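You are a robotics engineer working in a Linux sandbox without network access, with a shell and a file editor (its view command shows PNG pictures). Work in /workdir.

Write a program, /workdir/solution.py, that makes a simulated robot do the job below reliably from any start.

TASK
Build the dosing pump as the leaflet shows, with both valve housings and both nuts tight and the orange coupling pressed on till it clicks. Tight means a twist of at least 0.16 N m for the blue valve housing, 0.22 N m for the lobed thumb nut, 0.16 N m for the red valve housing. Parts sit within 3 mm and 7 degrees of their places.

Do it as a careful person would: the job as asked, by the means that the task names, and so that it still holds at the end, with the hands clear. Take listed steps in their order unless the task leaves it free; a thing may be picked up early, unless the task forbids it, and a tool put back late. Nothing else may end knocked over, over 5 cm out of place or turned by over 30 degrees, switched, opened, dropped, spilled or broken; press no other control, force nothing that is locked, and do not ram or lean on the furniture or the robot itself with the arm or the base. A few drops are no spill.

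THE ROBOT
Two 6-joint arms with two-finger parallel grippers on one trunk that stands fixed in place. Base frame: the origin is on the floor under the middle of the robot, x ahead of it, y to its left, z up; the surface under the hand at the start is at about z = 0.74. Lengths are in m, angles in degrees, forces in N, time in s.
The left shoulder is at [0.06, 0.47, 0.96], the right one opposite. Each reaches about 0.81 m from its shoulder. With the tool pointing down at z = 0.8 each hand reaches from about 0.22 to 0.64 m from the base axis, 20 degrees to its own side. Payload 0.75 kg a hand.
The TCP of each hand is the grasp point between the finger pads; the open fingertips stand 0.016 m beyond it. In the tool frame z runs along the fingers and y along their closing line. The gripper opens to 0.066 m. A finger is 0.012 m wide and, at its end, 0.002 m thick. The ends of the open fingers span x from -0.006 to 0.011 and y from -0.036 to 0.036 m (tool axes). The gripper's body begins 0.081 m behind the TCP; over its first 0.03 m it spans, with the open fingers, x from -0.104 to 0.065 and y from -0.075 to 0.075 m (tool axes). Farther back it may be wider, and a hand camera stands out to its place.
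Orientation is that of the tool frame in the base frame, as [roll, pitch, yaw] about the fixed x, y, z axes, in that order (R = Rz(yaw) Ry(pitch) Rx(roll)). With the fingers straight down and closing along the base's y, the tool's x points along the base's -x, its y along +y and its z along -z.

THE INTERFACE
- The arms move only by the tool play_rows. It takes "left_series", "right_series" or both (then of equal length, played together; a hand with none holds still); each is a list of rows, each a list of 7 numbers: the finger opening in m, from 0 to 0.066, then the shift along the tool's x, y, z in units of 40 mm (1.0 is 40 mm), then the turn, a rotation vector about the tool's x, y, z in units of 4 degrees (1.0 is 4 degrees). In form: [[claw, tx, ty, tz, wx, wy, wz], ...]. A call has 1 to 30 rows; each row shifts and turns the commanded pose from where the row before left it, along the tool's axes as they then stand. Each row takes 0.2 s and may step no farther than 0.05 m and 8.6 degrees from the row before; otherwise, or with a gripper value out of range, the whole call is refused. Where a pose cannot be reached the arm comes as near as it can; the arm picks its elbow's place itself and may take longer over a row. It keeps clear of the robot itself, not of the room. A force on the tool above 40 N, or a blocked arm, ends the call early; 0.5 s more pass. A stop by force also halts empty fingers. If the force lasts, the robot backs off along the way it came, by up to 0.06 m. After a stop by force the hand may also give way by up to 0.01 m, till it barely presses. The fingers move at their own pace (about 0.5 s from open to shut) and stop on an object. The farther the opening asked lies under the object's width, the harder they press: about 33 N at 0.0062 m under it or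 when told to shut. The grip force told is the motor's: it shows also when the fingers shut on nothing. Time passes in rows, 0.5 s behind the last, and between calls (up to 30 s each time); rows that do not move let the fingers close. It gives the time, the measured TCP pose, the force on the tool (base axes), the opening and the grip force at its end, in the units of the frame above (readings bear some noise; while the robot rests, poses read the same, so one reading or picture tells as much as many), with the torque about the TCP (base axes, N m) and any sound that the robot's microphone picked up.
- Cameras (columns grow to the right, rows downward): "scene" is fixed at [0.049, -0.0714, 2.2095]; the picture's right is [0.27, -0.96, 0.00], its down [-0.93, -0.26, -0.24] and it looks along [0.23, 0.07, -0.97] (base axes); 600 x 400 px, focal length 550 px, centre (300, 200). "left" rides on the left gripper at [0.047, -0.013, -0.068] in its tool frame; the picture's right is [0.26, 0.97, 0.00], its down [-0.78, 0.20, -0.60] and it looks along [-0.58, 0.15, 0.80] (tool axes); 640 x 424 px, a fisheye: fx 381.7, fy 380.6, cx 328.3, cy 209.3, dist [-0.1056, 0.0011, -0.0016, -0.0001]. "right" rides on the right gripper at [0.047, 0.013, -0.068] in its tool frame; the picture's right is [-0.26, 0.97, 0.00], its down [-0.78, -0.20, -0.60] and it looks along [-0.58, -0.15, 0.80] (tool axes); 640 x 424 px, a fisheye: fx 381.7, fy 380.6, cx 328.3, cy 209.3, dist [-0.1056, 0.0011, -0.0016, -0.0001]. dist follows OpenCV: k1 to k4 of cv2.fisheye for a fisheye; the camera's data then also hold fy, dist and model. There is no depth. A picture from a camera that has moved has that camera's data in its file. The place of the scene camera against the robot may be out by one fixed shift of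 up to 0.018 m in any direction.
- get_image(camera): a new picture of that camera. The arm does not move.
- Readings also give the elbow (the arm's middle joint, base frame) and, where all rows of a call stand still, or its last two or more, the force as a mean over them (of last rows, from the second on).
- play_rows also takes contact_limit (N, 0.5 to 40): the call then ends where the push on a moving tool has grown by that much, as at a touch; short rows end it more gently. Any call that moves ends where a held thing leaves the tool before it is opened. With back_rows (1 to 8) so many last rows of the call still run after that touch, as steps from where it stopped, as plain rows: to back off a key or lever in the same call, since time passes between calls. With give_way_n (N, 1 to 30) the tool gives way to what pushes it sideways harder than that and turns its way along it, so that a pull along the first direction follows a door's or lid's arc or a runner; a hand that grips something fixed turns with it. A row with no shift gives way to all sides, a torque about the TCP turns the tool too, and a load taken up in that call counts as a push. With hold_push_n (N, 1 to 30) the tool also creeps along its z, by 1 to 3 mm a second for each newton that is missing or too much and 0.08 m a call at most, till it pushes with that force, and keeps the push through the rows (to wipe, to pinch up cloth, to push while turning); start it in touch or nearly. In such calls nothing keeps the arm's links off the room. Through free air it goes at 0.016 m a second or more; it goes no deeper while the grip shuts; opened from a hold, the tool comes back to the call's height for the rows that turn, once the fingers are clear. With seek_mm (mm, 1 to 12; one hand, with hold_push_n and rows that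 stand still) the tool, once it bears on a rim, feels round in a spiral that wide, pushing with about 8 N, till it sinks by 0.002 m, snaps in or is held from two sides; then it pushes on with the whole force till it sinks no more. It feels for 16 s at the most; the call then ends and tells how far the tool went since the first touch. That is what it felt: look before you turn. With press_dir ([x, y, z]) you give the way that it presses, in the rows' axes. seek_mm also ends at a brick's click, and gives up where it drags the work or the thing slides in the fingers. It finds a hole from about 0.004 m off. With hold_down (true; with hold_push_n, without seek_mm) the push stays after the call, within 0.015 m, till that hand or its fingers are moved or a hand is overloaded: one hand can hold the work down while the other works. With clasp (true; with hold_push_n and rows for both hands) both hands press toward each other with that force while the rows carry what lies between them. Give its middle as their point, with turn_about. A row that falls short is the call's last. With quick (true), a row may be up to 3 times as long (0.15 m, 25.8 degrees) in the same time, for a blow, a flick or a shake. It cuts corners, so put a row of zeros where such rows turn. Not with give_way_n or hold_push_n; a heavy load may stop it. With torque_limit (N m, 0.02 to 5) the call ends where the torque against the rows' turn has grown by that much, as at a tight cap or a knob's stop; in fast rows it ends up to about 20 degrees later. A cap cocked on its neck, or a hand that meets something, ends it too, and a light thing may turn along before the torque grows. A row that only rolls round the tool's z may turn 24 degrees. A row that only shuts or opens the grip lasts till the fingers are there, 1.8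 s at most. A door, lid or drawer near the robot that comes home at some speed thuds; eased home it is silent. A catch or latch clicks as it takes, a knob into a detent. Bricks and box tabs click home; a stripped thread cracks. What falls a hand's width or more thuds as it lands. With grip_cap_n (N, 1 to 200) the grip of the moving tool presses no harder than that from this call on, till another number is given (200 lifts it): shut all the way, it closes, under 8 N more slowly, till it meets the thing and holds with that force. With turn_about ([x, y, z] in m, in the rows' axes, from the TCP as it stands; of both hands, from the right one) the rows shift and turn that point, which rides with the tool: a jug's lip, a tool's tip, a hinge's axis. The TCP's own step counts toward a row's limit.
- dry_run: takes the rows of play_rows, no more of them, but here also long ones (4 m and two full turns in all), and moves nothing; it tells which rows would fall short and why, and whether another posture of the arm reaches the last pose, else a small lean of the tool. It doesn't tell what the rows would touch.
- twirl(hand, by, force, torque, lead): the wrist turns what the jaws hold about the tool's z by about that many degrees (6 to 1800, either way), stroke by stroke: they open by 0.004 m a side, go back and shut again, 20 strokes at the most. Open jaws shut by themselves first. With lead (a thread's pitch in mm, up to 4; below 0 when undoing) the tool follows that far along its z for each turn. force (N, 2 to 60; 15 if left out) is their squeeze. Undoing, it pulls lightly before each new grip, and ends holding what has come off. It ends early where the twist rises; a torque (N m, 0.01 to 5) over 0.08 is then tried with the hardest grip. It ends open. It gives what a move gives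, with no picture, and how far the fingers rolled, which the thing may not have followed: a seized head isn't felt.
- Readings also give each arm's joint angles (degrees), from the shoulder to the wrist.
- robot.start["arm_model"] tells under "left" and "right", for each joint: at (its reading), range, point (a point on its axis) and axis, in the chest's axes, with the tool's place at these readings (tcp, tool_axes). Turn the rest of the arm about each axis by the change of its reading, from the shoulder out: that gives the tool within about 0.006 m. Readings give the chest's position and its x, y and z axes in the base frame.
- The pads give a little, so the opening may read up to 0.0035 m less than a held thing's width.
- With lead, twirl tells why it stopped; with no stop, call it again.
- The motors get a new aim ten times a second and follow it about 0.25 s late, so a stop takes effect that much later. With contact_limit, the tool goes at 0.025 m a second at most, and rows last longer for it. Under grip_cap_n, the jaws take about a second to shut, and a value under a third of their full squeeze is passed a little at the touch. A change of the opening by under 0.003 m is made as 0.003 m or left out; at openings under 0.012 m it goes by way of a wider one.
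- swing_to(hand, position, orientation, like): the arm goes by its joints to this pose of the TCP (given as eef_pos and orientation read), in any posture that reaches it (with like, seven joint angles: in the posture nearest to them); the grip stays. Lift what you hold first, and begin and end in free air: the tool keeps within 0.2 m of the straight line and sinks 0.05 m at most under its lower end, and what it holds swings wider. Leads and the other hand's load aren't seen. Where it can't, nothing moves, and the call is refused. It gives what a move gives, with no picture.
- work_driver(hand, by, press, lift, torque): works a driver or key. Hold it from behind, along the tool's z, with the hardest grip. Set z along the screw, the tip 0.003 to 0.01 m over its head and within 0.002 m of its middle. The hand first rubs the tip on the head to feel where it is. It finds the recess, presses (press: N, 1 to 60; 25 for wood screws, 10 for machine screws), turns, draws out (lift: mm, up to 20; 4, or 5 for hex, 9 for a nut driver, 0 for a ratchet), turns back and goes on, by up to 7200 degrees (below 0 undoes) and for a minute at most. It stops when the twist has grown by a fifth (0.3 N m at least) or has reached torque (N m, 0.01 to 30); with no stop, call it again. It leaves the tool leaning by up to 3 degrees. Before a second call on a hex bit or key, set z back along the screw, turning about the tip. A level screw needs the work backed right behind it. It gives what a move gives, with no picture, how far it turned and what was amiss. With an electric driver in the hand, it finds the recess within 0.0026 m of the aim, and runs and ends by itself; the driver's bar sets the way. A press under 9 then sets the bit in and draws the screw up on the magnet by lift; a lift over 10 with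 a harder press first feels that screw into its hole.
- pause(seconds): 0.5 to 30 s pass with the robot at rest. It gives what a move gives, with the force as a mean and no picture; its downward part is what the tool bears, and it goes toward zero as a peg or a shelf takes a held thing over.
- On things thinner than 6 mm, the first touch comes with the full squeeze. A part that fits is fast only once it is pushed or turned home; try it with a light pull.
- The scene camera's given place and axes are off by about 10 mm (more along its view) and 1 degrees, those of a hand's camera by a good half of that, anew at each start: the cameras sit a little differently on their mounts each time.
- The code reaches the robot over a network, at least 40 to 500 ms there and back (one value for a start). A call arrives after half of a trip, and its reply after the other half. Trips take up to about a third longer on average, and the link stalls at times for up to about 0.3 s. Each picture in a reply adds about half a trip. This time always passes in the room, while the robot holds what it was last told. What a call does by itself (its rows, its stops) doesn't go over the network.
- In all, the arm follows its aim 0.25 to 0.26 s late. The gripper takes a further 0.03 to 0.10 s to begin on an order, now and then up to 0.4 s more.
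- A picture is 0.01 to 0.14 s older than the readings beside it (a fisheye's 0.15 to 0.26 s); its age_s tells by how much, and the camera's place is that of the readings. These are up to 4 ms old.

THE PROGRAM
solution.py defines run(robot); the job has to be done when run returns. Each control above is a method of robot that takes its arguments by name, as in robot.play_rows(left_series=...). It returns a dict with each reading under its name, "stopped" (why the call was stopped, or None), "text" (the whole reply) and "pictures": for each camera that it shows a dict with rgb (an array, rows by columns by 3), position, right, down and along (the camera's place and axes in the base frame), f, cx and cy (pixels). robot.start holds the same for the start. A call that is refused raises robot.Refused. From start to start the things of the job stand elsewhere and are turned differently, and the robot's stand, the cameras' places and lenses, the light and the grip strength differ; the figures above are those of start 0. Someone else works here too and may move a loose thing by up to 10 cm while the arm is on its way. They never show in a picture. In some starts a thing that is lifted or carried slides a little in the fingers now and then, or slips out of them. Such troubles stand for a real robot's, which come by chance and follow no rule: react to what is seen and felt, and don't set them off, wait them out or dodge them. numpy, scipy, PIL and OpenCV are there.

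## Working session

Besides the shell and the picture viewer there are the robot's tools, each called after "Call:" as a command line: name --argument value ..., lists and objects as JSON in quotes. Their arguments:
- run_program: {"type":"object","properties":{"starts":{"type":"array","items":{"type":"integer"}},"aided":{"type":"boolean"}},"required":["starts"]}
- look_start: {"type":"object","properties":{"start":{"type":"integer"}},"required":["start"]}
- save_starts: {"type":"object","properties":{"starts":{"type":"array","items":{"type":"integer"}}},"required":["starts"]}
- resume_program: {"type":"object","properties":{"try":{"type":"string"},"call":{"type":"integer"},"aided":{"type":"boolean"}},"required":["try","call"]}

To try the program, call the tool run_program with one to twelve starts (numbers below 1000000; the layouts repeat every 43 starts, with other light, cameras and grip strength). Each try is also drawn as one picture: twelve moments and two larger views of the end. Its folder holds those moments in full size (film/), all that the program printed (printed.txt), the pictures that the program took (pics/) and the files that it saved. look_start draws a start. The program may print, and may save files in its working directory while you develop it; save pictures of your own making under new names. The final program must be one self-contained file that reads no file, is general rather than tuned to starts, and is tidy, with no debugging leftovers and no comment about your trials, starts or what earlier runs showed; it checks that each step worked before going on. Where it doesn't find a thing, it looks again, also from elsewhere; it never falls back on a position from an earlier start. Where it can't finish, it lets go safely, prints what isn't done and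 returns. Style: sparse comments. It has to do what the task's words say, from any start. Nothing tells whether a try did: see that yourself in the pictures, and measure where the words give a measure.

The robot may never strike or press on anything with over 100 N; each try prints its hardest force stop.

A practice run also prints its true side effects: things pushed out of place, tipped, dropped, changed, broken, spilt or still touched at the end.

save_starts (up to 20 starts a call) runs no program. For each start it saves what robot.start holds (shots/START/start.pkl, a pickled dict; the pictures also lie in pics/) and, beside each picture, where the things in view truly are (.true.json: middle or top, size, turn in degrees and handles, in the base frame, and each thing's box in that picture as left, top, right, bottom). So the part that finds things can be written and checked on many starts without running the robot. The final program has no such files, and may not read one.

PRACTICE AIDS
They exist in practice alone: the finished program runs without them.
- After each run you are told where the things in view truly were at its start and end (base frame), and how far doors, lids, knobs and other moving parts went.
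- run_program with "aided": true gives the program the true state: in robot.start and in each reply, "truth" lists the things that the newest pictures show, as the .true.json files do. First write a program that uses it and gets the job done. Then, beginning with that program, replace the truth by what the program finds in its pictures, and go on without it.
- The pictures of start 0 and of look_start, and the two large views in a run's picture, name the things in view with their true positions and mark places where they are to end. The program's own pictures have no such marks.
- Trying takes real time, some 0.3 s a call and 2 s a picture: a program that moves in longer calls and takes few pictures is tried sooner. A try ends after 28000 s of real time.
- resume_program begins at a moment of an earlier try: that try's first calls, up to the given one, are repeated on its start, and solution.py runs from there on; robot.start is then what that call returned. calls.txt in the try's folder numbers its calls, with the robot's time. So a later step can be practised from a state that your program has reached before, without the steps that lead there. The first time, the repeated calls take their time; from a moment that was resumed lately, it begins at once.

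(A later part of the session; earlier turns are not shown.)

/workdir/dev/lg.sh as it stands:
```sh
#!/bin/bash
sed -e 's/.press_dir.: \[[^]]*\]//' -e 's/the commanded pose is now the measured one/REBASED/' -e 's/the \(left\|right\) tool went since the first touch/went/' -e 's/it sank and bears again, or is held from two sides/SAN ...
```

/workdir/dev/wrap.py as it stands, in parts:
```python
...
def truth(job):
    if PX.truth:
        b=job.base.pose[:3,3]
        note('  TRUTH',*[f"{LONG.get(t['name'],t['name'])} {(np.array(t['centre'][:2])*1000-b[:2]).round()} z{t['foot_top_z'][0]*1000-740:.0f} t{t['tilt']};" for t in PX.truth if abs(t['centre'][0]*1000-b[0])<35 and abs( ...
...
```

```bash
cd /workdir; cat src/b_shapes.py; cat src/d_arm.py
```

```text
# ---------------------------------------------------------------- shapes

def ring(r, y=0.0, lobes=0.0, n=40):
    a = np.arange(n) * 2 * np.pi / n
    r = r + lobes * np.cos(5 * a)
    return np.c_[r * np.cos(a), y + r * np.sin(a)]


def oblong(x, y):
    return np.array([[x, y], [-x, y], [-x, -y], [x, -y]], float)


def at_height(poly, z):
    return np.c_[poly, np.full(len(poly), float(z))]


class Prism:
    def __init__(self, poly, z0, z1, bevel=0.3):
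        self.poly, self.z0, self.z1, self.bevel = poly, z0, z1, bevel
        along = unit(np.roll(poly, -1, 0) - poly)
        self.normal = np.c_[along[:, 1], -along[:, 0]]
        self.offset = (self.normal * poly).sum(1)
        self.outward = unit(self.normal + np.roll(self.normal, 1, 0))
        self.corners = np.vstack([at_height(poly, z0), at_height(poly, z1)])

    def edges(self, eye):
        front = self.normal @ eye[:2] > self.offset
        out = []
        for z, bevel, whole in ((self.z0 + 0.3, 0.3, eye[2] < self.z0), (self.z1 - self.bevel, self.bevel, eye[2] > self.z1)):
            p = at_height(self.poly - bevel * self.outward, z)
            out.append(np.stack([p, np.roll(p, -1, 0)], 1)[front | whole])
        if self.z1 - self.z0 < 4.5:
            return out[1:]
        limb = self.poly[front != np.roll(front, 1)]
        return out + [np.stack([at_height(limb, self.z0 + 1), at_height(limb, self.z1 - 1)], 1)]

    def hides(self, eye, P, margin):
        normal = np.vstack([at_height(self.normal, 0), UP, -UP])
        room = np.r_[self.offset, self.z1, -self.z0] + margin - P @ normal.T
        rate = (eye - P) @ normal.T
        t = room / np.where(abs(rate) < 1e-9, 1e-9, rate)
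        return np.where(rate < 0, t, 0).max(1).clip(0) < np.where(rate >= 0, t, 1).min(1).clip(None, 1)


class Shape:
    """Upright prisms, with the rims of holes and other marks as closed lines."""

    def __init__(self, prisms, marks=(), ball=0.0):
        self.prisms, self.marks, self.ball = prisms, list(marks), ball
        self.corners = np.vstack([p.corners for p in prisms])
        self.height = self.corners[:, 2].max()
        self.radius = length(self.corners[:, :2]).max()
        self.area = cv2.contourArea(cv2.convexHull(np.float32(self.corners @ rot_y(0.5)[:2].T)))

    def edges(self, eye):
        if self.ball:
            d = eye - self.ball * UP
            rim = at_height(ring(self.ball), 0) @ (rot_z(heading(d)) @ rot_y(np.arccos(unit(d)[2]))).T
            rim += self.ball * UP
            return np.stack([rim, np.roll(rim, -1, 0)], 1)
        out = [e for p in self.prisms for e in p.edges(eye)]
        return np.vstack(out + [np.stack([m, np.roll(m, -1, 0)], 1) for m in self.marks])

    def hides(self, eye, P, margin):
        return np.any([p.hides(eye, P, margin) for p in self.prisms], 0)

    def outline(self, eye, step):
        """Points and directions along the edges that show from the eye."""
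        P, along = sample(self.edges(eye), step)
        if self.ball:
            return P, along
        seen = ~self.hides(eye, P + 1.5 * unit(eye - P), -0.3)
        return P[seen], along[seen]


def sample(edges, step):
    d = edges[:, 1] - edges[:, 0]
    size = length(d)
    end = np.cumsum(size)
    s = np.arange(step / 2, end[-1], step)
    i = np.searchsorted(end, s)
    return edges[i, 1] - d[i] * ((end[i] - s) / size[i])[:, None], unit(d[i])


def turned(*steps, bores=(0, 0)):
    """A round shape from its steps (radius, bottom, top, bevel), and the bores in its top and its foot."""
    prisms = [Prism(ring(r), *rest) for r, *rest in steps]
    return Shape(prisms, [at_height(ring(r), z) for r, z in zip(bores, (prisms[-1].z1, 0)) if r])


def label(y):
    return np.array([[-30.1, y + s * 18.3, z] for s, z in ((1, 5.3), (1, 24), (-1, 24), (-1, 5.3))])


PORT_Y, ROD_Y, DECK, PORT_TOP, BOSS_TOP, ROD_TOP, WEB_Y = 102.4, 48.1, 27.0, 40.3, 42.0, 149.3, 37.0

SHAPES = {
    'base': Shape([Prism(oblong(30, 128.3), 3.5, DECK), Prism(ring(16.7), DECK, BOSS_TOP, 1)]
                  + [Prism(ring(15.8, s * PORT_Y), DECK, PORT_TOP, 1) for s in (1, -1)]
                  + [Prism(ring(3.8, s * ROD_Y, n=16), DECK, ROD_TOP, 1) for s in (1, -1)],
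                  [at_height(ring(5.5), BOSS_TOP), label(104.8), label(-104.8)]),
    'boss': turned((16.7, 0, BOSS_TOP - DECK)),
    'seat': turned((12.2, 0, 16.2), (8.6, 15.8, 20.4), bores=(0, 4.8)),
    'bore': turned((5, 2.2, 3)),
    'ball': Shape([Prism(ring(5), 0, 16), Prism(ring(7.7), 4, 12)], ball=7.9),
    'cage': turned((12.1, 0, 23.3), bores=(4.2, 9.1)),
    'blue': turned((20.9, 0, 44.7), (17.6, 47, 50.4), bores=(0, 17.3)),
    'red': turned((20.9, 0, 44.7), (17.6, 47, 50.4), (5, 50.4, 68), bores=(0, 17.3)),
    'seal': turned((22.5, 0, 7.5, 0.4), bores=(17.2, 0)),
    'barrel': turned((21.5, 0, 74.5), bores=(17.7, 17.7)),
    'piston': turned((16.7, 0, 19), (5.8, 19, 119.5), (4.2, 119.5, 131)),
    'gland': turned((16.5, 0, 7.7), (21.8, 7.7, 15.7), (11.8, 15.7, 34.2), bores=(6.2, 6.2)),
    'yoke': Shape([Prism(oblong(21.2, 64.2), 0, 10)],
                  [at_height(ring(r, y), 10) for r, y in ((12.4, 0), (4.5, ROD_Y), (4.5, -ROD_Y))]),
    'web': Shape([Prism(oblong(21.2, 50), 0, 10)]),
    'spacer': turned((10.1, 0, 11.3), bores=(4.6, 4.6)),
    'nut': Shape([Prism(ring(8.6), 0, 12.5), Prism(ring(15.3, lobes=1.4), 12.5, 24, 0.5)], [at_height(ring(4.5), 0)]),
    'sleeve': turned((11, 0, 22.2), bores=(6.4, 6.4)),
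    'coupling': turned((11, 0, 12), (6.9, 12, 18.2), (11, 18.2, 26.3, 1), bores=(0, 4.7)),
}

# A finger in tool axes, with y counted outward from its tip, as two convex pieces.
FINGER = [np.array([[x, y, z] for z, xs, ys in piece for x in xs for y in ys], float) for piece in (
    ((16, (-1, 10), (0, 1.5)), (-42, (-26, 21), (3, 21))),
    ((-42, (-26, 21), (3, 21)), (-50, (-31, 27), (3.5, 23)), (-62, (-33, 27), (4, 25)), (-80, (-26, 20), (5, 25))))]


def on_finger(P, side, opening):
    return (P + [0, opening / 2, 0]) * [1, side, 1]


class Body:
    def __init__(self, kind, pose, shape=None):
        self.kind, self.pose, self.shape = kind, pose, shape or SHAPES[kind]
        self.score, self.turned, self.tight, self.tried = 0.0, 0.0, False, []

    @property
    def middle(self):
        return apply(self.pose, self.shape.height / 2 * UP)


def joined(base, parts):
    """One shape for the base and the parts that stand on it."""
    prisms, marks = list(base.shape.prisms), list(base.shape.marks)
    for part in parts:
        p = apply(inv(base.pose), part.pose[:3, 3])
        prisms += [Prism(q.poly + p[:2], q.z0 + p[2], q.z1 + p[2], q.bevel) for q in part.shape.prisms]
        marks += [mark + p for mark in part.shape.marks]
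    return Shape(prisms, marks)


# ---------------------------------------------------------------- arms

UPPER_ARM, FOREARM, HAND = np.array([59.55, 0, 300.0]), 300.0, 200.0
JOINT_LOW = np.array([-170, -95, 20, -150, 12, -168]) * DEG
JOINT_HIGH = np.array([170, 67.5, 165, 150, 122, 168]) * DEG
FRICTION = np.array([0.12, 1.0, 0.4, 0.1, 0.2, 0.15]) * DEG
STIR = np.array([0.05, 0.1, 0.13, 0.2, 0.15, 0.2]) * DEG
# How far the camera's mount, the joints' zeros and the arm's foot may be off.
ARM_DOUBT = np.r_[spread(7, 0.5), np.array([0.6, 0.6, 0.6, 1.5, 1.5, 3]) * DEG, spread(5, 0.5)]
OPEN, SHOULDER = 66.0, np.eye(6)[1]
# How far the shoulder gives way for each mm that the arm reaches out.
SAG = 0.003 * DEG * SHOULDER
# The joints' stiffness in N mm per radian, and that of the whole arm against an upward push in N per mm.
JOINT_SPRING, STIFFNESS = np.array([140, 200, 300, 100, 160, 100]) * 1e3, 0.7


class Arm:
    def __init__(self, robot, name):
        self.robot, self.name = robot, name
        self.side = 1 if name == 'left' else -1
        start = robot.start
        self.shoulder = (np.array(start['arm_model'][name]['point'][1]) + start['chest position']) * 1000
        self.error, self.calibrated, self.mount = np.zeros(18), False, None
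        self.lag = np.zeros(6)
        self.asked, self.held, self.grasp, self.first_grasp, self.traced, self.seen = OPEN, None, None, None, None, 0.0
        self.note(start)

    def note(self, reply):
        self.reply = reply
        axes = Rotation.from_euler('xyz', reply[self.name + '_orientation'], degrees=True).as_matrix()
        self.read = frame(np.array(reply[self.name + '_eef_pos']) * 1000, axes)
        signs = np.array([-self.side, 1, 1, -self.side, 1, -self.side])
        self.joints = np.array(reply[self.name + '_joint angles'])[[0, 1, 3, 4, 5, 6]] * signs * DEG
        fine = self.motor_joints(self.read)
        if fine is not None and abs(fine - self.joints).max() < 0.3 * DEG:
            self.joints = fine
        self.opening = reply[self.name + '_grip_width'] * 1000
        self.force, self.moment = np.array(reply[self.name + '_wrist_force']), np.array(reply[self.name + '_moment'])
        return reply

    @property
    def pose(self):
        return self.true_pose(self.read, self.joints)

    @property
    def azimuth(self):
        return wrap(heading(self.pose[:, 1]) - np.pi / 2)

    @property
    def tilt(self):
        along = rot_z(-self.azimuth) @ self.pose[:3, 2]
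        return np.arctan2(along[0], -along[2])

    # Kinematics: motor_ is what the readings say, true_ has the calibration applied.

    def chain(self, q):
        turret = rot_z(q[0])
        forearm = turret @ rot_y(q[1] + q[2])
        rolled = forearm @ rot_z(q[3])
        tool = rolled @ rot_y(q[4]) @ rot_z(q[5])
        elbow = self.shoulder + turret @ rot_y(q[1]) @ UPPER_ARM
        wrist = elbow + FOREARM * forearm[:, 2]
        points = np.array([self.shoulder, self.shoulder, elbow, wrist, wrist, wrist])
        axes = np.array([UP, turret[:, 1], turret[:, 1], forearm[:, 2], rolled[:, 1], tool[:, 2]])
        return frame(wrist + HAND * tool[:, 2], tool), points, axes

    def motor_pose(self, q):
        return self.chain(q)[0]

    def motor_joints(self, T):
        w = T[:3, 3] - HAND * T[:3, 2] - self.shoulder
        upper, kink = length(UPPER_ARM), np.arctan2(UPPER_ARM[0], UPPER_ARM[2])
        c = (w @ w - upper ** 2 - FOREARM ** 2) / (2 * upper * FOREARM)
        if abs(c) > 1:
            return None
        bend = np.arccos(c)
        lift = np.arctan2(length(w[:2]), w[2]) - np.arctan2(FOREARM * np.sin(bend), upper + FOREARM * c)
        M = (rot_z(heading(w)) @ rot_y(lift + bend)).T @ T[:3, :3]
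        return np.array([heading(w), lift - kink, bend + kink, heading(M[:, 2]), lean(M), np.arctan2(M[2, 1], -M[2, 0])])

    def jacobian(self, q, point):
        _, points, axes = self.chain(q)
        return np.hstack([cross(axes, point - points), axes]).T

    def foot(self):
        return nudged(frame(self.shoulder), self.error[12:]) @ frame(-self.shoulder)

    def camera(self):
        return nudged(self.mount, self.error[:6])

    def true_at(self, q):
        return self.foot() @ self.motor_pose(q + self.error[6:12])

    def true_pose(self, read, q):
        return self.true_at(q) @ inv(self.motor_pose(q)) @ read

    def camera_slopes(self, view):
        """How the camera of this view moves with each of the errors."""
        error, slopes = self.error, []
        for step in np.eye(18) * 1e-4:
            self.error = error + step
            slopes.append(gap(view.pose, self.true_pose(view.read, view.joints) @ self.camera()) / 1e-4)
        self.error = error
        return np.array(slopes).T

    def solve(self, T):
        """The joint readings at which the tool truly is at T, or None."""
        q = self.motor_joints(inv(self.foot()) @ T)
        if q is None:
            return None
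        q = q - self.error[6:12]
        return q if (q > JOINT_LOW).all() and (q < JOINT_HIGH).all() else None

    # Motion. A joint moves only once its command leads it by its friction; lag is that lead.

    def reach(self, q):
        return length((self.motor_pose(q)[:3, 3] - self.shoulder)[:2])

    def band(self, q):
        return FRICTION * np.r_[1, np.clip(0.25 + self.reach(q) / 620, 0.6, 1.25), 1, 1, 1, 1]

    def series(self, poses):
        steps = [inv(A) @ B for A, B in zip(poses, poses[1:])]
        return {self.name + '_series': [
            [self.asked / 1000, *(s[:3, 3] / 40).tolist(), *(rotvec(s[:3, :3]) / DEG / 4).tolist()] for s in steps]}

    def rows(self, poses, **options):
        for i in range(0, len(poses) - 1, 30):
            try:
                self.note(self.robot.play_rows(**self.series(poses[i:i + 31]), **options))
            except self.robot.Refused as refusal:
                raise Trouble(f'a move was refused ({refusal})') from None
            if self.reply['stopped'] or 'out of reach' in self.reply['text']:
                return False
        return True

    def allows(self, path):
        """Whether the robot would follow these joint readings without meeting itself."""
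        path = np.array([self.joints, *path])
        along = np.r_[0, np.cumsum(abs(np.diff(path, axis=0)).max(1) + 1e-6)]
        poses = [self.motor_pose(np.array([np.interp(s, along, q) for q in path.T])) for s in np.linspace(0, along[-1], 31)]
        try:
            return 'fall short' not in self.robot.dry_run(**self.series(poses))['text']
        except self.robot.Refused:
            return False

    def command(self, aims, speed=40.0, rest=0, **options):
        """Takes the command through these joint angles, speed mm a row at the most."""
        last = self.joints + self.lag
        poses = [self.motor_pose(last)]
        for aim in aims:
            count = 1
            while True:
                part = [self.motor_pose(q) for q in np.linspace(last, aim, count + 1)]
                steps = np.array([gap(A, B) for A, B in zip(part, part[1:])])
                excess = max(length(steps[:, :3]).max() / speed, length(steps[:, 3:]).max() / (8.4 * DEG))
                if excess <= 1:
                    break
                count = int(count * excess) + 1
            poses += part[1:]
            last = aim
        done = self.rows(poses + poses[-1:] * rest, **options)
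        self.lag = (last - self.joints) * done
        return done

    def settle_lag(self, before):
        """A joint that has moved since then is led by just its friction."""
        moved, band = self.joints - before, self.band(self.joints)
        stirred = abs(moved) > STIR * np.where(moved * self.lag < 0, 4, 1)
        self.lag = np.where(stirred, np.sign(moved) * band, np.clip(self.lag, -1.3 * band, 1.3 * band))

    def drive(self, path, free=True, **options):
        """Runs through these joint readings."""
        aims, lag, last = [], self.lag, self.joints
        for q in path:
            lag = np.where(abs(q - last) > 0.1 * DEG, np.sign(q - last) * self.band(q), lag)
            aims.append(q + lag - SAG * (self.reach(q) - self.reach(self.joints)))
            last = q
        done = self.command(aims, **options)
        if done and free:
            self.lag = lag
        return done

    def step(self, miss, point, sink):
        """One small move: down by sink with the whole arm, and by miss mostly with the wrist."""
        care = np.r_[1, 1, 0.5, np.ones(3) * 0.5 / DEG]
        effort = np.array([0.7, 4, 3, 0.2, 0.2, 0.1]) / DEG / (1 + abs(sink))
        A = self.jacobian(self.joints, point) * care[:, None]
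        fall = np.linalg.solve(A.T @ A + np.eye(6) * (0.03 / DEG) ** 2, A[2] * care[2] * -sink)
        move = fall + np.linalg.solve(A.T @ A + np.diag(effort ** 2), A.T @ (miss * care))
        if move[1] * fall[1] < 0:
            move[1] = 0
        way = np.sign(np.r_[move[0], fall[1], move[2:]])
        slack = np.maximum(0.7 * self.band(self.joints) - way * self.lag, 0)
        slack *= np.r_[0.5, 1, 0.7, 0.5, 0.5, 0.5] * np.minimum(abs(move) / (0.1 * DEG) + SHOULDER, 1)
        before = self.joints
        done = self.command([self.joints + self.lag + move + way * slack], speed=12)
        self.settle_lag(before)
        return done

    def approach(self, goal, point, within=1.2):
        """Comes down onto the goal in shrinking steps, minding most the point given in the tool's axes."""
        lowest, pushed, waited = np.inf, 0.0, 0
        self.trace = []  #D
        for _ in range(30):
            here = self.pose
            miss = np.r_[apply(goal, point) - apply(here, point), gap(here, goal)[3:]]
            aside, above = length(miss[:2]), -miss[2]
            self.trace.append(np.r_[miss[:3], miss[3:] / DEG].round(1))  #D
            if above < -4:
                self.rise(6 - above)
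                lowest = np.inf
                continue
            astray = aside > within * (1 + waited / 4) or length(miss[3:]) > 2 * DEG
            if above < 0.7 and not astray:
                break
            if above < lowest - 0.5:
                lowest, pushed = above, 0.0
            if pushed > (7 if self.held else 16) or (self.held and self.force[2] > 13) or aside > 40 or waited > 5:
                break
            sink = min(0.55 * above + 0.5, 30)
            if astray:
                sink = max(min(sink, 0.7 * above - 0.5 * aside), 0.05)
                waited += sink < 1
            pushed += sink
            if not self.step(0.7 * miss * [1, 1, 0, 1, 1, 1], apply(here, point), sink):
                break
        note('  approach', len(self.trace), self.trace[-1], self.force)

    def rise(self, height):
        top = shifted(self.pose, height * UP)
        for _ in range(10):
            miss = gap(self.pose, top)
            if miss[2] < 4 or not self.step(0.6 * miss * [1, 1, 0, 1, 1, 1], self.pose[:3, 3], -min(miss[2], 35)):
                return

    def swing(self, centre, angle, first=None, **options):
        """Turns the tool on about the upright through centre as far as it reaches, on the circle of a first pose if given."""
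        here = self.pose if first is None else swung(first, centre, heading(self.pose[:, 1]) - heading(first[:, 1]))
        angles = np.linspace(0, angle, int(abs(angle) / (8 * DEG)) + 2)[1:]
        path = list(takewhile(lambda q: q is not None, (self.solve(swung(here, centre, a)) for a in angles)))
        return bool(path) and self.drive(path, free=self.asked > 0, **options)

    def tow(self, shift):
        """Drags what the fingers hold along the bench, then takes the pull off."""
        goal = shifted(self.pose, shift)
        for _ in range(20):
            miss = gap(self.pose, goal)
            aim = self.solve(nudged(self.pose, miss * min(0.6, 8 / length(miss[:3]))))
            if length(miss[:2]) < 4 or aim is None or not self.command([aim + self.lag], speed=6):
                break
        self.command([self.joints])

    def down(self):
        """Straight down in the axes of the commanded pose."""
        return self.motor_pose(self.joints + self.lag)[:3, :3].T @ -UP

    def press(self, force, rows=3, **options):
        """Lets the robot push straight down by feel, or pull up with a force below zero."""
        before, way = self.joints, (np.sign(force) * self.down()).tolist()
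        self.rows([np.eye(4)] * (rows + 1), hold_push_n=abs(force), press_dir=way, **options)
        self.settle_lag(before)
        if 'now the measured one' in self.reply['text']:
            self.lag = np.zeros(6)

    def bear(self, force, point, speed=12):
        """Pushes hard and straight down with a point of the tool: each joint is led as far as its load asks."""
        missing = (self.force - force * UP) * [0.6, 0.6, 1]
        lead = self.jacobian(self.joints, apply(self.read, point))[:3].T @ missing / JOINT_SPRING
        return self.command([self.joints + self.lag + lead], speed=speed, rest=3)

    def relax(self):
        """Takes the push off bit by bit, so that the hand neither drops nor jumps when it lets go."""
        ease, level = 0.5 * self.band(self.joints) * SHOULDER, self.pose[2, 3]
        for _ in range(5):
            excess = np.clip((self.force[2] - 3) / STIFFNESS, 0, 7)
            aim, lag = self.motor_joints(shifted(self.motor_pose(self.joints + self.lag), excess * UP)), self.lag
            if aim is None:
                return
            self.command([aim - ease])
            self.lag, ease = lag - ease, 0
            if self.force[2] < 6 or self.pose[2, 3] > level + 0.6:
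                return

    def grip(self, opening, rows=1, **options):
        self.asked = float(np.clip(opening, 0, OPEN))
        before = self.joints
        self.rows([np.eye(4)] * (rows + 1), **options)
        self.lag = self.lag + before - self.joints

    def hold(self, body, tool):
        """Notes how the thing sits in the tool; the fingers centre what they grip from outside."""
        self.held, self.grasp = body, inv(tool) @ body.pose
        if body.kind != 'seal':
            aside, most = apply(self.grasp, GRIPS[body.kind][1] * UP)[1], 1.5 if body.kind == 'nut' else 0.5
            self.grasp[1, 3] += np.clip(aside, -most, most) - aside

    def look(self):
        time.sleep(0.35)
        picture = self.robot.get_image(camera=self.name)['pictures'][self.name]
        if self.mount is None:
            self.mount = inv(self.read) @ camera_frame(picture)
        view = View(self, picture)
        if self.held:
            self.held.pose = view.tool @ self.grasp
        return view

    def home(self):
        return np.array([self.side * 15, -18, 112, 0, 86, 0]) * DEG

    def survey_poses(self, variant=0):
        """Views over this arm's half of the bench, with the wrist turned many ways."""
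        dx, dy, turn = ((0, 0, 0), (-45, 40, 35), (25, -45, -30))[variant % 3]
        for x, y, z, azimuth, tilt, roll in (
                (240, 400, 975, 15, -14, 0), (250, 520, 975, 20, -12, 0), (430, 520, 975, -35, 0, 15),
                (500, 330, 975, 10, 12, -15), (450, 170, 975, -25, 15, 12), (390, 60, 965, -60, 5, -10),
                (270, 90, 975, 5, -12, 0), (300, 190, 975, -100, -5, 15), (330, 330, 975, -70, -15, -15),
                (400, 230, 965, 55, -5, 10)):
            axes = pointing(self.side * (azimuth + turn) * DEG, tilt * DEG) @ rot([self.side * roll * DEG, 0, 0])
            T = frame((x + dx, self.side * (y + dy), z), axes)
            if self.solve(T) is not None:
                yield T
```

```bash
cd /workdir; cat src/f_room.py; cat src/a_geometry.py; python3 - <<'E'
import json
for l in open('/workdir/runs/060_start136/truth.jsonl'):
    d=json.loads(l)
    print(type(d), (d.keys() if isinstance(d,dict) else len(d)))
    break
E
ls runs/060_start136 | head -30; cat dev/wrap.py
```

```text
# ---------------------------------------------------------------- room for the hand

CELL, CORNER, CELLS = 2.0, np.array([60.0, -780.0]), (430, 780)
PLATFORM, PEDESTAL = np.array([174.0, 0, 865.0]), 108.0
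MARGINS = (1, 3, 5, 8, 12, 18)


def block(xs, ys, zs, step=6.0):
    grid = np.meshgrid(*[np.linspace(a, b, int((b - a) / step) + 2) for a, b in (xs, ys, zs)])
    P = np.stack(grid, -1).reshape(-1, 3)
    return P[((P == P.min(0)) | (P == P.max(0))).any(1)]


PAD_CORNERS = np.array([[-6, 0, 16], [11, 0, 16]])
HAND_POINTS = np.vstack([block((-37, 30), (-75, 75), (-111, -81)), block((-104, -37), (-20, 20), (-111, -86)),
                         block((30, 65), (-25, 25), (-105, -70)), block((-42, 42), (-45, 45), (-220, -111), 9)])
FINGER_POINTS = np.vstack([(piece[:4] + (piece[4:8] - piece[:4]) * t).T @ [(1 - a) * (1 - b), (1 - a) * b, a * (1 - b), a * b]
                           for piece in (FINGER[0], FINGER[1][[0, 1, 2, 3, 8, 9, 10, 11]], FINGER[1][8:])
                           for t in np.linspace(0, 1, 13)
                           for a in np.linspace(0, 1, 7) for b in np.linspace(0, 1, 3)] + [PAD_CORNERS])


def hand_points(opening):
    return np.vstack([HAND_POINTS, on_finger(FINGER_POINTS, 1, opening), on_finger(FINGER_POINTS, -1, opening)])


def fouls_stand(arm, q):
    """Whether the robot, which goes by its readings, might refuse these for coming too near its own stand."""
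    P = apply(arm.motor_pose(q), HAND_POINTS) - [6, 0, 10]
    if P[:, 0].min() > PLATFORM[0]:
        return False
    by_pedestal = (length((P - arm.shoulder)[:, :2]) < PEDESTAL) & (P[:, 2] < arm.shoulder[2])
    return (by_pedestal | (P[:, 0] < PLATFORM[0]) & (P[:, 2] < PLATFORM[2])).any()


def cell(P):
    i = ((P[..., :2] - CORNER) / CELL + 0.5).astype(int)
    return np.clip(i[..., 0], 0, CELLS[0] - 1), np.clip(i[..., 1], 0, CELLS[1] - 1)


def disc(radius):
    return cv2.getStructuringElement(cv2.MORPH_ELLIPSE, (2 * int(round(radius / CELL)) + 1,) * 2)


def stamp(heights, body):
    for prism in body.shape.prisms:
        P = apply(body.pose, prism.corners)
        mask = np.zeros(CELLS, np.uint8)
        cv2.fillConvexPoly(mask, cv2.convexHull(np.int32((P[:, :2] - CORNER)[:, ::-1] / CELL * 8)), 1, shift=3)
        heights[mask > 0] = np.maximum(heights[mask > 0], P[:, 2].max())


def bare_mat(views):
    P = np.dstack([*(np.mgrid[:CELLS[0], :CELLS[1]] * CELL + CORNER[:, None, None]), np.full(CELLS, TABLE)])
    seen, bare = np.zeros(CELLS), np.zeros(CELLS)
    for view in views:
        uv = view.project(P)
        clear = view.within(uv) & ~view.pick(view.hidden, uv)
        seen += clear
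        bare += clear & view.pick(view.colour['mat'], uv)
    return (bare > 0) & (bare >= 0.2 * seen)


def clutter(mat, bodies):
    """Heights for what covers the mat besides the parts: low for small things, a steep wall for large ones."""
    parts = np.zeros(CELLS, np.float32)
    for body in bodies:
        stamp(parts, body)
    on_bench = np.maximum.accumulate(cv2.morphologyEx(np.uint8(mat), cv2.MORPH_OPEN, disc(8)), 0) > 0
    covered = np.uint8(on_bench & ~mat & (cv2.dilate(parts, disc(8)) == 0))
    wall = cv2.distanceTransform(cv2.morphologyEx(covered, cv2.MORPH_OPEN, disc(30)), cv2.DIST_L2, 5) * CELL
    ground = np.float32(TABLE + np.minimum(4 * wall, 260) + 6 * cv2.morphologyEx(covered, cv2.MORPH_OPEN, disc(4)))
    ground[~on_bench] = TABLE - 1
    ground[:cell(PLATFORM)[0]] = PLATFORM[2]
    return ground


class Room:
    """A height map of all that stands on the bench, widened by each of the margins."""

    def __init__(self, ground, bodies):
        heights = ground.copy()
        for body in bodies:
            stamp(heights, body)
        self.maps = [cv2.dilate(heights, disc(margin)) for margin in MARGINS]

    def clearance(self, T, points):
        """The widest margin that the hand keeps; close to the fingertips less is asked for underneath."""
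        P = apply(T, points)
        at, leeway = cell(P), 0.25 * (16 - points[:, 2])
        kept = 0
        for margin, heights in zip(MARGINS, self.maps):
            if (P[:, 2] - heights[at] < np.minimum(margin, leeway)).any():
                break
            kept = margin
        return kept

    def meets(self, bodies):
        """Whether any of these things would stand on, or close by, something in the room."""
        heights = np.zeros(CELLS, np.float32)
        for body in bodies:
            stamp(heights, body)
        return (self.maps[2][heights > 0] > TABLE).any()

    def passable(self, arm, path, points):
        for a, b in zip(path, path[1:]):
            for q in np.linspace(a, b, int(abs(b - a).max() / (1.5 * DEG)) + 2):
                P = apply(arm.true_at(q), points)
                if (P[:, 2] < self.maps[-2][cell(P)] + 14).any():
                    return False
        return True

    def rising(self, arm, T, points):
        """Joint readings above T, step by step; at the end of its reach the hand leans as it rises."""
        out, axis = [], rot_z(heading(T[:3, 3] - arm.shoulder))[:, 1]
        for _ in range(12):
            for angle in (0, -4, 4, -8, 8, -12):
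                above = frame(T[:3, 3] + 20 * UP, rot(angle * DEG * axis) @ T[:3, :3])
                q = arm.solve(above)
                if q is not None and (angle == 0 or self.clearance(above, points) > 3):
                    break
            else:
                break
            T = above
            out.append(q)
        return out

    def route(self, arm, goal, points):
        """Joint readings that lead up, across and down onto the goal."""
        end = arm.solve(goal)
        if end is None:
            raise Trouble('a place is out of reach')
        up, down = ([q] + self.rising(arm, T, points) for q, T in ((arm.joints, arm.pose), (end, goal)))
        home, choices = arm.home(), []
        for i in range(len(up)):
            for j in range(len(down)):
                if self.passable(arm, [up[i]] * 2, points) and self.passable(arm, [down[j]] * 2, points):
                    choices.append((i, j))
        for pull in (0, 0.25, 0.5, 1):
            for i, j in sorted(choices, key=lambda c: sum(c) + 0.1 * abs(c[0] - c[1]))[::2]:
                drawn = [q + pull * (home - q) * [0, 1, 1, 0, 0, 0] for q in (up[i], down[j])] if pull else []
                path = up[1:i + 1][::-2][::-1] + drawn + down[j:0:-2] + [end]
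                if self.passable(arm, [up[i], *drawn, down[j]], points):
                    if arm.allows(path):
                        return path
                    break
        raise Trouble('no free way for the hand')


"""Builds the dosing pump. Lengths are in mm and angles in radians, except in the robot's calls."""
import time
from contextlib import suppress
from copy import copy
from functools import cached_property
from itertools import islice, product, takewhile

import cv2
import numpy as np
from scipy import ndimage
from scipy.optimize import linear_sum_assignment
from scipy.spatial.transform import Rotation

TABLE = 740.0
DEG = np.pi / 180
UP = np.array([0.0, 0.0, 1.0])


class Trouble(Exception):
    """A step that did not work out."""


# ---------------------------------------------------------------- geometry

def frame(p=(0, 0, 0), R=np.eye(3)):
    T = np.eye(4)
    T[:3, :3], T[:3, 3] = R, p
    return T


def inv(T):
    return frame(-T[:3, :3].T @ T[:3, 3], T[:3, :3].T)


def apply(T, P):
    return np.asarray(P) @ T[:3, :3].T + T[:3, 3]


def rot_z(a):
    c, s = np.cos(a), np.sin(a)
    return np.array([[c, -s, 0], [s, c, 0], [0, 0, 1]])


def rot_y(a):
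    c, s = np.cos(a), np.sin(a)
    return np.array([[c, 0, s], [0, 1, 0], [-s, 0, c]])


def rot(v):
    return cv2.Rodrigues(np.array(v, float))[0]


def rotvec(R):
    return Rotation.from_matrix(R).as_rotvec()


def nudged(T, x):
    """T shifted by x[:3] and turned by x[3:] about its own origin, both in the outer axes."""
    return frame(T[:3, 3] + x[:3], rot(x[3:]) @ T[:3, :3])


def shifted(T, d):
    return frame(T[:3, 3] + d, T[:3, :3])


def swung(T, centre, angle):
    """T turned about the upright through centre."""
    return frame(centre, rot_z(angle)) @ frame(-centre) @ T


def gap(A, B):
    """The nudge that takes A to B."""
    return np.r_[B[:3, 3] - A[:3, 3], rotvec(B[:3, :3] @ A[:3, :3].T)]


def front(items):
    return items[0]


def length(v):
    return np.linalg.norm(v, axis=-1)


def unit(v):
    return v / (length(v)[..., None] + 1e-12)


def cross(a, b):
    return a[..., [1, 2, 0]] * b[..., [2, 0, 1]] - a[..., [2, 0, 1]] * b[..., [1, 2, 0]]


def wrap(a):
    return (a + np.pi) % (2 * np.pi) - np.pi


def lean(T):
    return np.arccos(np.clip(T[2, 2], -1, 1))


def is_lying(T):
    return abs(T[2, 2]) < 0.5


def heading(v):
    return np.arctan2(v[1], v[0])


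def pointing(azimuth, tilt):
    """Tool axes: fingers down, tilted toward the azimuth, closing level, the camera behind."""
    return rot_z(azimuth) @ rot_y(np.pi - tilt)


def spread(shift, turn):
    return np.r_[np.ones(3) * shift, np.ones(3) * turn * DEG]


<class 'list'> 3
calls.txt
ck_ball.pkl
ck_barrel.pkl
ck_blue.pkl
ck_cage.pkl
ck_piston.pkl
ck_red.pkl
ck_seal.pkl
ck_seat.pkl
ck_survey.pkl
film
film.png
log.txt
o_0054_shut.jpg
o_0065_taken.jpg
o_0070_slid.jpg
o_0084_base.jpg
o_0110_base.jpg
o_0125_shut.jpg
o_0156_shut.jpg
o_0161_base.jpg
o_0169_in.jpg
o_0174_done.jpg
o_0188_shut.jpg
o_0193_base.jpg
o_0199_in.jpg
o_0204_done.jpg
o_0215_shut.jpg
o_0221_base.jpg
o_0235_done.jpg
import pickle,os,json,time
np.set_printoptions(precision=2,suppress=True,linewidth=200)
LOG=open('log.txt','w')
class Proxy:
    def __init__(s,r,n=0): s.r=r; s.n=n; s.start=r.start; s.Refused=r.Refused; s.t=0; s.truth=None
    def __getattr__(s,k):
        f=getattr(s.r,k)
        def g(**kw):
            if time.time()>DEADLINE: raise SystemExit('out of time')
            s.n+=1; out=f(**kw); s.t=out.get('t',s.t); s.truth=out.get('truth',s.truth)
            if k=='get_image': TR.write(json.dumps([s.n,s.t,s.truth])+'\n'); TR.flush()
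            if k!='dry_run':
                odd=[l[:230] for l in out['text'].split('\n') if l and not l.startswith(('left_','right_','t:','chest','truth','left joints','right joints','stops so far')) and k!='get_image']
                if odd: note('    >>',k,{a:b for a,b in kw.items() if 'series' not in a},' | '.join(odd))
            return out
        return g
PX=None
DEADLINE=float(open('/workdir/dev/deadline').read())
TR=open('truth.jsonl','w')
def note(*a): print(f'{PX.n:4d}',*a,file=LOG,flush=True)
def checkpoint(job,name):
    for a in job.arms: a.robot=None; a.reply={k:v for k,v in a.reply.items() if k!='pictures'}
    st=lambda b:(b.kind,b.pose,b.turned,b.tight)
    pickle.dump(dict(n=PX.n,job={k:v for k,v in job.__dict__.items() if k not in('arms','loose','fitted','base','missed','strays','taken','last_view')},loose=[st(b) for b in job.loose],fitted=[st(b) for b in job.fitted],base=st(job.base),
        arms=[{**a.__dict__,'traced':None,'held':job.loose.index(a.held) if a.held else None} for a in job.arms]),open(f'ck_{name}.pkl','wb'))
    for a in job.arms: a.robot=PX
    note('CHECKPOINT',name,'t',PX.t,'clock',time.strftime('%H:%M:%S'),'cpu %.0f'%time.process_time())
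def mkbody(s):
    b=Body(*s[:2])
    if len(s)>2: b.turned,b.tight=s[2:]
    return b
def restore(robot,path,n=None):
    global PX
    d=pickle.load(open(path,'rb')); PX=Proxy(robot,n or d['n']); job=Job.__new__(Job); job.__dict__.update(d['job']); job.missed=[]; job.strays=[]; job.taken=[]; job.unsure=False
    job.loose=[mkbody(b) for b in d['loose']]; job.fitted=[mkbody(b) for b in d['fitted']]; job.base=mkbody(d['base']); job.arms=[]
    for s in d['arms']:
        a=Arm.__new__(Arm); a.__dict__.update(s); a.robot=PX; a.held=None if s['held'] is None else job.loose[s['held']]; job.arms.append(a)
    if 'todo' not in d['job']:
        job.todo={k:[y for y in s[0] if not any(b.kind==k and abs((inv(job.base.pose)@b.pose)[1,3]-y)<10 for b in job.fitted)] for k,s in STEPS.items()}
        for b in job.fitted:
            z=RESTS.get(b.kind,STEPS[b.kind][1]); b.pose=shifted(b.pose,(job.base.pose[2,3]+z-b.pose[2,3])*UP)
    return job
def fresh(robot):
    global PX
    PX=Proxy(robot); note('START clock',time.strftime('%H:%M:%S')); return Job(PX)
def where(job,arm,goal):
    g=gap(goal,arm.pose@arm.grasp); return f'off {g[:3].round(1)} tilt {(g[3:]/DEG).round(1)} F {arm.force} t {PX.t}'
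def draw(view,bodies):
    im=view.rgb.copy()
    for b in bodies:
        if not view.within(view.project(b.middle),-200): continue
        P,_=b.shape.outline(apply(inv(b.pose),view.eye),5*view.scale(b.middle)); P=apply(b.pose,P); P=P[view.shows(P,[x for x in bodies if x is not b])]
        for u in view.project(P): cv2.circle(im,tuple(np.int32(np.round(u))),0,(255,0,255),-1)
    return im
def snap(name,view,bodies): cv2.imwrite(f'o_{PX.n:04d}_{name}.jpg',draw(view,bodies)[::-1,::-1,::-1],[cv2.IMWRITE_JPEG_QUALITY,92])
LONG={'valve seat':'seat','valve ball':'ball','ball cage':'cage','brass spacer':'spacer','barrel seal':'seal','pump barrel':'barrel','pump piston':'piston','rod gland':'gland','pump yoke':'yoke','stroke sleeve':'sleeve','blue valve housing':'blue','red valve housing':'red','lobed thumb nut':'nut','rod coupling':'coupling','pump block':'base'}
def truth(job):
    if PX.truth:
        b=job.base.pose[:3,3]
        note('  TRUTH',*[f"{LONG.get(t['name'],t['name'])} {(np.array(t['centre'][:2])*1000-b[:2]).round()} z{t['foot_top_z'][0]*1000-740:.0f} t{t['tilt']};" for t in PX.truth if abs(t['centre'][0]*1000-b[0])<35 and abs(t['centre'][1]*1000-b[1])<135])
SEEN=[0]
def stage(job,name):
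    if PX.n>SEEN[0] and PX.t: truth(job); checkpoint(job,name)
    SEEN[0]=PX.n
```

```bash
cd /workdir; dev/lg.sh 060_start160 200 | grep -n -E "stop|TROUBLE|click" | tail -50; echo; dev/lg.sh 060_start111 200 | grep -B8 -A22 "sits badly"
```

```text
37: 130     >> {'hold_push_n': 4, , 'seek_mm': 3} went: [0.0023, 0.0027, -0.008] | stop3: SANK; REBASED
56: 164     >> {'hold_push_n': 4, , 'seek_mm': 3} went: [-0.0001, 0.0039, -0.0081] | stop3: SANK; REBASED
140: 320     >> {'hold_push_n': 4, , 'seek_mm': 3} went: [-0.0015, 0.001, -0.0015] | stop3: SANK; REBASED
222: 532     >> {'torque_limit': 0.25} stop3: the torque grew by the amount asked; REBASED
284: 670     >> {'torque_limit': 0.25} stop4: the torque grew by the amount asked; REBASED
311: 712     >> {} stop12: the force on the tool passed its limit at 47 N (the readings are from after the stop); REBASED
312: 715     >> {} stop5: the force on the tool passed its limit at 40 N (the readings are from after the stop); REBASED
313: 717     >> {} stop10: the force on the tool passed its limit at 58 N (the readings are from after the stop); REBASED
314: 719     >> {} stop30: the force on the tool passed its limit at 46 N (the readings are from after the stop); REBASED
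389: 847     >> {'hold_push_n': 4, , 'seek_mm': 3} went: [0.0014, 0.0019, -0.014] | stop3: SANK; REBASED
420: 898     >> {} stop1: the held thing left the tool; REBASED
421: 899 TROUBLE the spacer is not in the fingers
541:1187     >> {'torque_limit': 0.25} stop15: the torque grew by the amount asked; REBASED
575:1227     >> {'torque_limit': 0.25} stop17: the torque grew by the amount asked; REBASED
727:1412   click right [24.  0.]
730:1421   click 5 [-0.4 -0.2 -1.6] [2.2 0.3 8.4] [ 0.25  0.98  0.4  -0.06 -0.15  0.11]
731:1422   click 8 [-0.4 -0.1 -1.6] [ 0.1 -1.5  7.2] [ 0.16  0.98  0.24 -0.11 -0.13  0.08]
732:1423   click 12 [-0.4 -0.2 -1.7] [ 0.1  0.2 11.7] [-0.    1.47  0.5  -0.08 -0.09 -0.  ]
733:1424   click 16 [-0.4 -0.4 -1.8] [ 0.1  1.  15.2] [ 0.03  1.85  0.77 -0.06 -0.19  0.12]
734:1425   click 20 [-0.7 -0.1 -2.6] [ 1.2  1.2 20.5] [ 0.1   2.38  0.79 -0.07  0.05  0.05]
736:1426   click 24 [-1.7  0.6 -5.8] [ 1.5  0.8 16.7] [-0.08  2.38  0.69  0.07  0.22 -0.12]

 657   bare 1.00 of 76
 663   approach 7 [ 0.4  1.  -0.6  0.5 -0.1 -0. ] [-1.8  4.5  1.2]
 664   touch off [-0.4 -1.   1.5] tilt [-0.4  0.2  0. ] F [ 1.5 -0.9  4.7] t 954.4
 668 MOVE seal right cost 20.5 at [238. -61. 744.] to [423. -47. 782.]
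 673   look seal support 0.74 patch 0.87 [-1.1  3.3] tilt 50 [  48.   33.  117.   87.   40. -138.]
 679   approach 7 [-1.  -0.5 -0.3  0.   0.5  0.2] [-1.4 -2.   2.9]
 681   shut 4.8 15.1 [-0.5 -0.3] [ 8.4 19.3 14.8]
 683   hold 4.8 n 129 support 0.93 [-0. -0.  0.] [ 0. -0.  0.] est lean 0.2 foot [234.8 -59.  764.9]
 683 TROUBLE the seal sits badly in the fingers
 687   hold 4.8 n 129 support 0.83 [-0. -0. -0.] [-0.   0.2  0. ] est lean 0.8 foot [ 291.6 -210.5  767.8]
 687   bare 1.00 of 117
 691   approach 5 [-1.2 -0.1  0.3  0.   0.1  0.2] [-6.2 -1.5  5. ]
 692   touch off [1.5 0.2 0.7] tilt [-0.  -0.1 -0.2] F [-4.9 -2.2  2.6] t 994.7
 695 MOVE seal right cost 18.3 at [ 296. -212.  744.] to [423. -47. 782.]
 699   look seal support 0.76 patch 0.83 [-1.7 -0.5] tilt 50 [  27.   39.  103.   42.   71. -144.]
 703   approach 5 [ 0.1 -0.2 -0.6  0.1 -0.1  0.1] [-3.2 -1.4  3.1]
 705   shut 4.8 14.7 [-1.7  1.2] [ 8.6 19.2 16. ]
 708   hold 4.8 n 236 support 0.89 [-0.  0.  0.] [ 0.  -0.1 -0. ] est lean 0.3 foot [ 290.6 -211.7  766.3]
 708   short 0
 711   hold 4.8 n 236 support 0.83 [0.1 0.  0. ] [-0.  -0.1 -0. ] est lean 1.3 foot [424.4 -46.  807.3]
 711   base support 0.86 n 807 [-1.  -0.9  1.2] z 1.2 yaw -0.4
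 714   approach 4 [ 0.7 -0.1 -0.2  0.  -0.1 -0.3] [2.1 1.  1.2]
 714   at off [-0.7  0.1  2.7] tilt [-0.   0.1  0.3] F [2.1 1.  1.2] t 1023.1
 720   approach 7 [-1.  -0.3 -0.6  0.1 -0.2 -0.1] [-8.9 -6.5  2. ]
 720   at off [ 1.   0.3 -1.4] tilt [-0.1  0.2  0.1] F [-8.9 -6.5  2. ] t 1028.1
 724   base support 0.88 n 1004 [-0.2  0.5 -0. ] z 1.2 yaw -0.5
 724   gauge seal support 0.77 [ 0.6  0.6 -0.3] z 27.7 own 0.15
 724 FORCED REVIEW
 724   TRUTH seat [   6. -106.] z33 t0; cage [ 8. 98.] z50 t0; seat [ 8. 98.] z33 t0; ball [   6. -106.] z46 t20; cage [   6. -106.] z50 t0; seal [ 7. -4.] z28 t0; blue [ 8. 98.] z29 t0; red [   6. -1
 724 CHECKPOINT seal t 1031.4 clock 01:35:34 cpu 99
 730   base support 0.75 n 1208 [ 1.8  0.6 -1.1] z 0.1 yaw -0.5
```

```bash
cd /workdir; dev/lg.sh 060_start160 230 | sed -n 296,335p; sed -n 705,725p runs/060_start160/calls.txt; cat runs/060_start160/printed.txt | tail -30; ls runs/060_start160/o_07[0-3]*
```

```text
 687   approach 6 [-0.3 -0.5  0.   0.  -0.2  0.2] [-2.8 -6.   2.7]
 689   shut 5.0 16.4 [0.2 0.7] [ 7.4 19.1 15.4]
 692   hold 5.0 n 260 support 0.97 [-0.   0.  -0.1] [-0.  -0.3  0. ] est lean 0.4 foot [391.2 136.6 767.6]
 692   short 0
 695   hold 4.7 n 260 support 0.52 [ 0.1 -0.1  0.2] [-0.1 -1.6  0.1] est lean 2.7 foot [ 375.8 -293.4  798.3]
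 695   base support 0.84 n 1268 [-1.2 -1.2  0.7] z 1.6 yaw 0.7
 699   approach 5 [ 0.2 -0.7 -0.7  0.2 -0.6 -0.3] [1.6 0.4 1. ]
 699   at off [-0.2  0.7  3.2] tilt [-0.2  0.6  0.3] F [1.6 0.4 1. ] t 1269.3
 705   approach 7 [-0.6 -1.   0.1 -0.3 -0.3 -0.3] [1.2 3.3 4.5]
 705   at off [ 0.6  1.  -2.1] tilt [0.3 0.3 0.3] F [1.2 3.3 4.5] t 1276.3
 710   base support 0.87 n 1142 [ 0.3 -0.1 -0. ] z 1.5 yaw 0.8
 710   gauge seal support 0.82 [ 0.6 -0.7  0.3] z 28.3 own 0.36
 710 FORCED REVIEW
 710   TRUTH seat [   1. -106.] z33 t0; cage [ 0. 98.] z50 t0; seat [ 0. 98.] z33 t0; ball [   1. -106.] z47 t9; cage [   0. -106.] z50 t0; seal [ 0. -4.] z28 t0; blue [ 0. 98.] z29 t0; red [   1. -106.] z29 t0; base [ 1. -4.] z0 
 710 CHECKPOINT seal t 1281.6 clock 01:42:29 cpu 92
 712     >> {} stop12: the force on the tool passed its limit at 47 N (the readings are from after the stop); REBASED
 715     >> {} stop5: the force on the tool passed its limit at 40 N (the readings are from after the stop); REBASED
 717     >> {} stop10: the force on the tool passed its limit at 58 N (the readings are from after the stop); REBASED
 719     >> {} stop30: the force on the tool passed its limit at 46 N (the readings are from after the stop); REBASED
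 723   base support 0.89 n 1371 [ 0.  -0.3 -0.6] z 1.0 yaw 0.8
 723   gauge seal support 0.74 [ 0.3 -0.1  0.2] z 28.2 own 0.58
 723 MOVE barrel right cost 3.8 at [ 240. -162.  777.] to [ 377. -297.  777.]
 726   look barrel support 0.79 patch 0.57 [0.3 0. ] tilt -7 [ 59.  17. 111.  -1.  59.  18.]
 731   approach 6 [ 0.2  0.2 -0.  -0.  -0.2 -0. ] [-0.4 -1.   1.9]
 733   shut 41.8 15.4 [ 0.  -0.6] [ 1.9 -0.5 11.4]
 735   hold 41.8 n 327 support 0.98 [-0.1 -0.   0. ] [ 0.  -0.1  0. ] est lean 0.1 foot [ 239.1 -163.7  762.7]
 735   short 0
 738   hold 41.8 n 327 support 0.87 [0.1 0.1 0.1] [-0.1  0.2 -0. ] est lean 0.9 foot [ 375.1 -296.2  802.1]
 738   base support 0.73 n 532 [ 0.5  1.1 -0.2] z 0.8 yaw 0.8
 742   approach 5 [ 0.4  0.7  0.5  0.2  0.2 -0.1] [0.4 0.6 2.1]
 742   at off [-1.  -1.   7.5] tilt [-0.2 -0.2  0.1] F [0.4 0.6 2.1] t 1351.0
 743   press off [0.9 0.7 1.7] tilt [-0.  -0.5  0.1] F [1.8 0.7 2.6] t 1353.2
 744   hold 41.8 n 327 support 0.82 [-0.2 -0.   0. ] [-0.  -0.2 -0. ] est lean 0.7 foot [ 376.8 -296.4  778.3]
 749   base support 0.76 n 1097 [0.2 0.  0.1] z 0.9 yaw 0.6
 749   gauge barrel support 0.69 [-0.2 -0.2  0.8] z 36.8 own 0.99
 749   TRUTH seat [   1. -107.] z33 t0; cage [-0. 97.] z50 t0; seat [-0. 97.] z33 t0; ball [   1. -107.] z47 t10; cage [  -0. -107.] z50 t0; seal [-0. -5.] z28 t0; barrel [-0. -5.] z36 t0; blue [-0. 97.] z29 t0; red [   1. -107.] 
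 749 CHECKPOINT barrel t 1360.1 clock 01:43:54 cpu 98
 749 MOVE piston right cost 3.1 at [ 339. -697.  806.] to [ 377. -296.  783.]
 752   look piston support 0.78 patch 0.61 [0.4 2. ] tilt -0 [-39.   7. 112.  -1.  61.  -4.]
 757   approach 6 [-0.   0.1  0.3  0.2  0.1  0. ] [ 0.9 -0.6  2.4]
705 1276.3 s play_rows
706 1277.5 s play_rows
707 1278.9 s play_rows
708 1280.4 s play_rows
709 1281.6 s play_rows
710 1282.4 s get_image
711 1284.5 s dry_run
712 1288.0 s play_rows
713 1288.6 s dry_run
714 1295.7 s play_rows
715 1297.6 s play_rows
716 1298.2 s dry_run
717 1301.1 s play_rows
718 1301.8 s dry_run
719 1308.9 s play_rows
720 1309.5 s dry_run
721 1314.1 s play_rows
722 1315.7 s play_rows
723 1316.5 s get_image
724 1319.4 s dry_run
725 1324.8 s play_rows
Done: seat.
Done: ball.
Done: cage.
Done: blue housing.
Done: red housing.
Done: seal.
Done: barrel.
Done: piston.
Done: gland.
Done: yoke.
Trouble: the spacer is not in the fingers.
Done: spacer.
Done: nut.
Done: sleeve.
Done: coupling.
The pump is built.
runs/060_start160/o_0710_done.jpg
runs/060_start160/o_0723_done.jpg
runs/060_start160/o_0733_shut.jpg
runs/060_start160/o_0738_base.jpg
```

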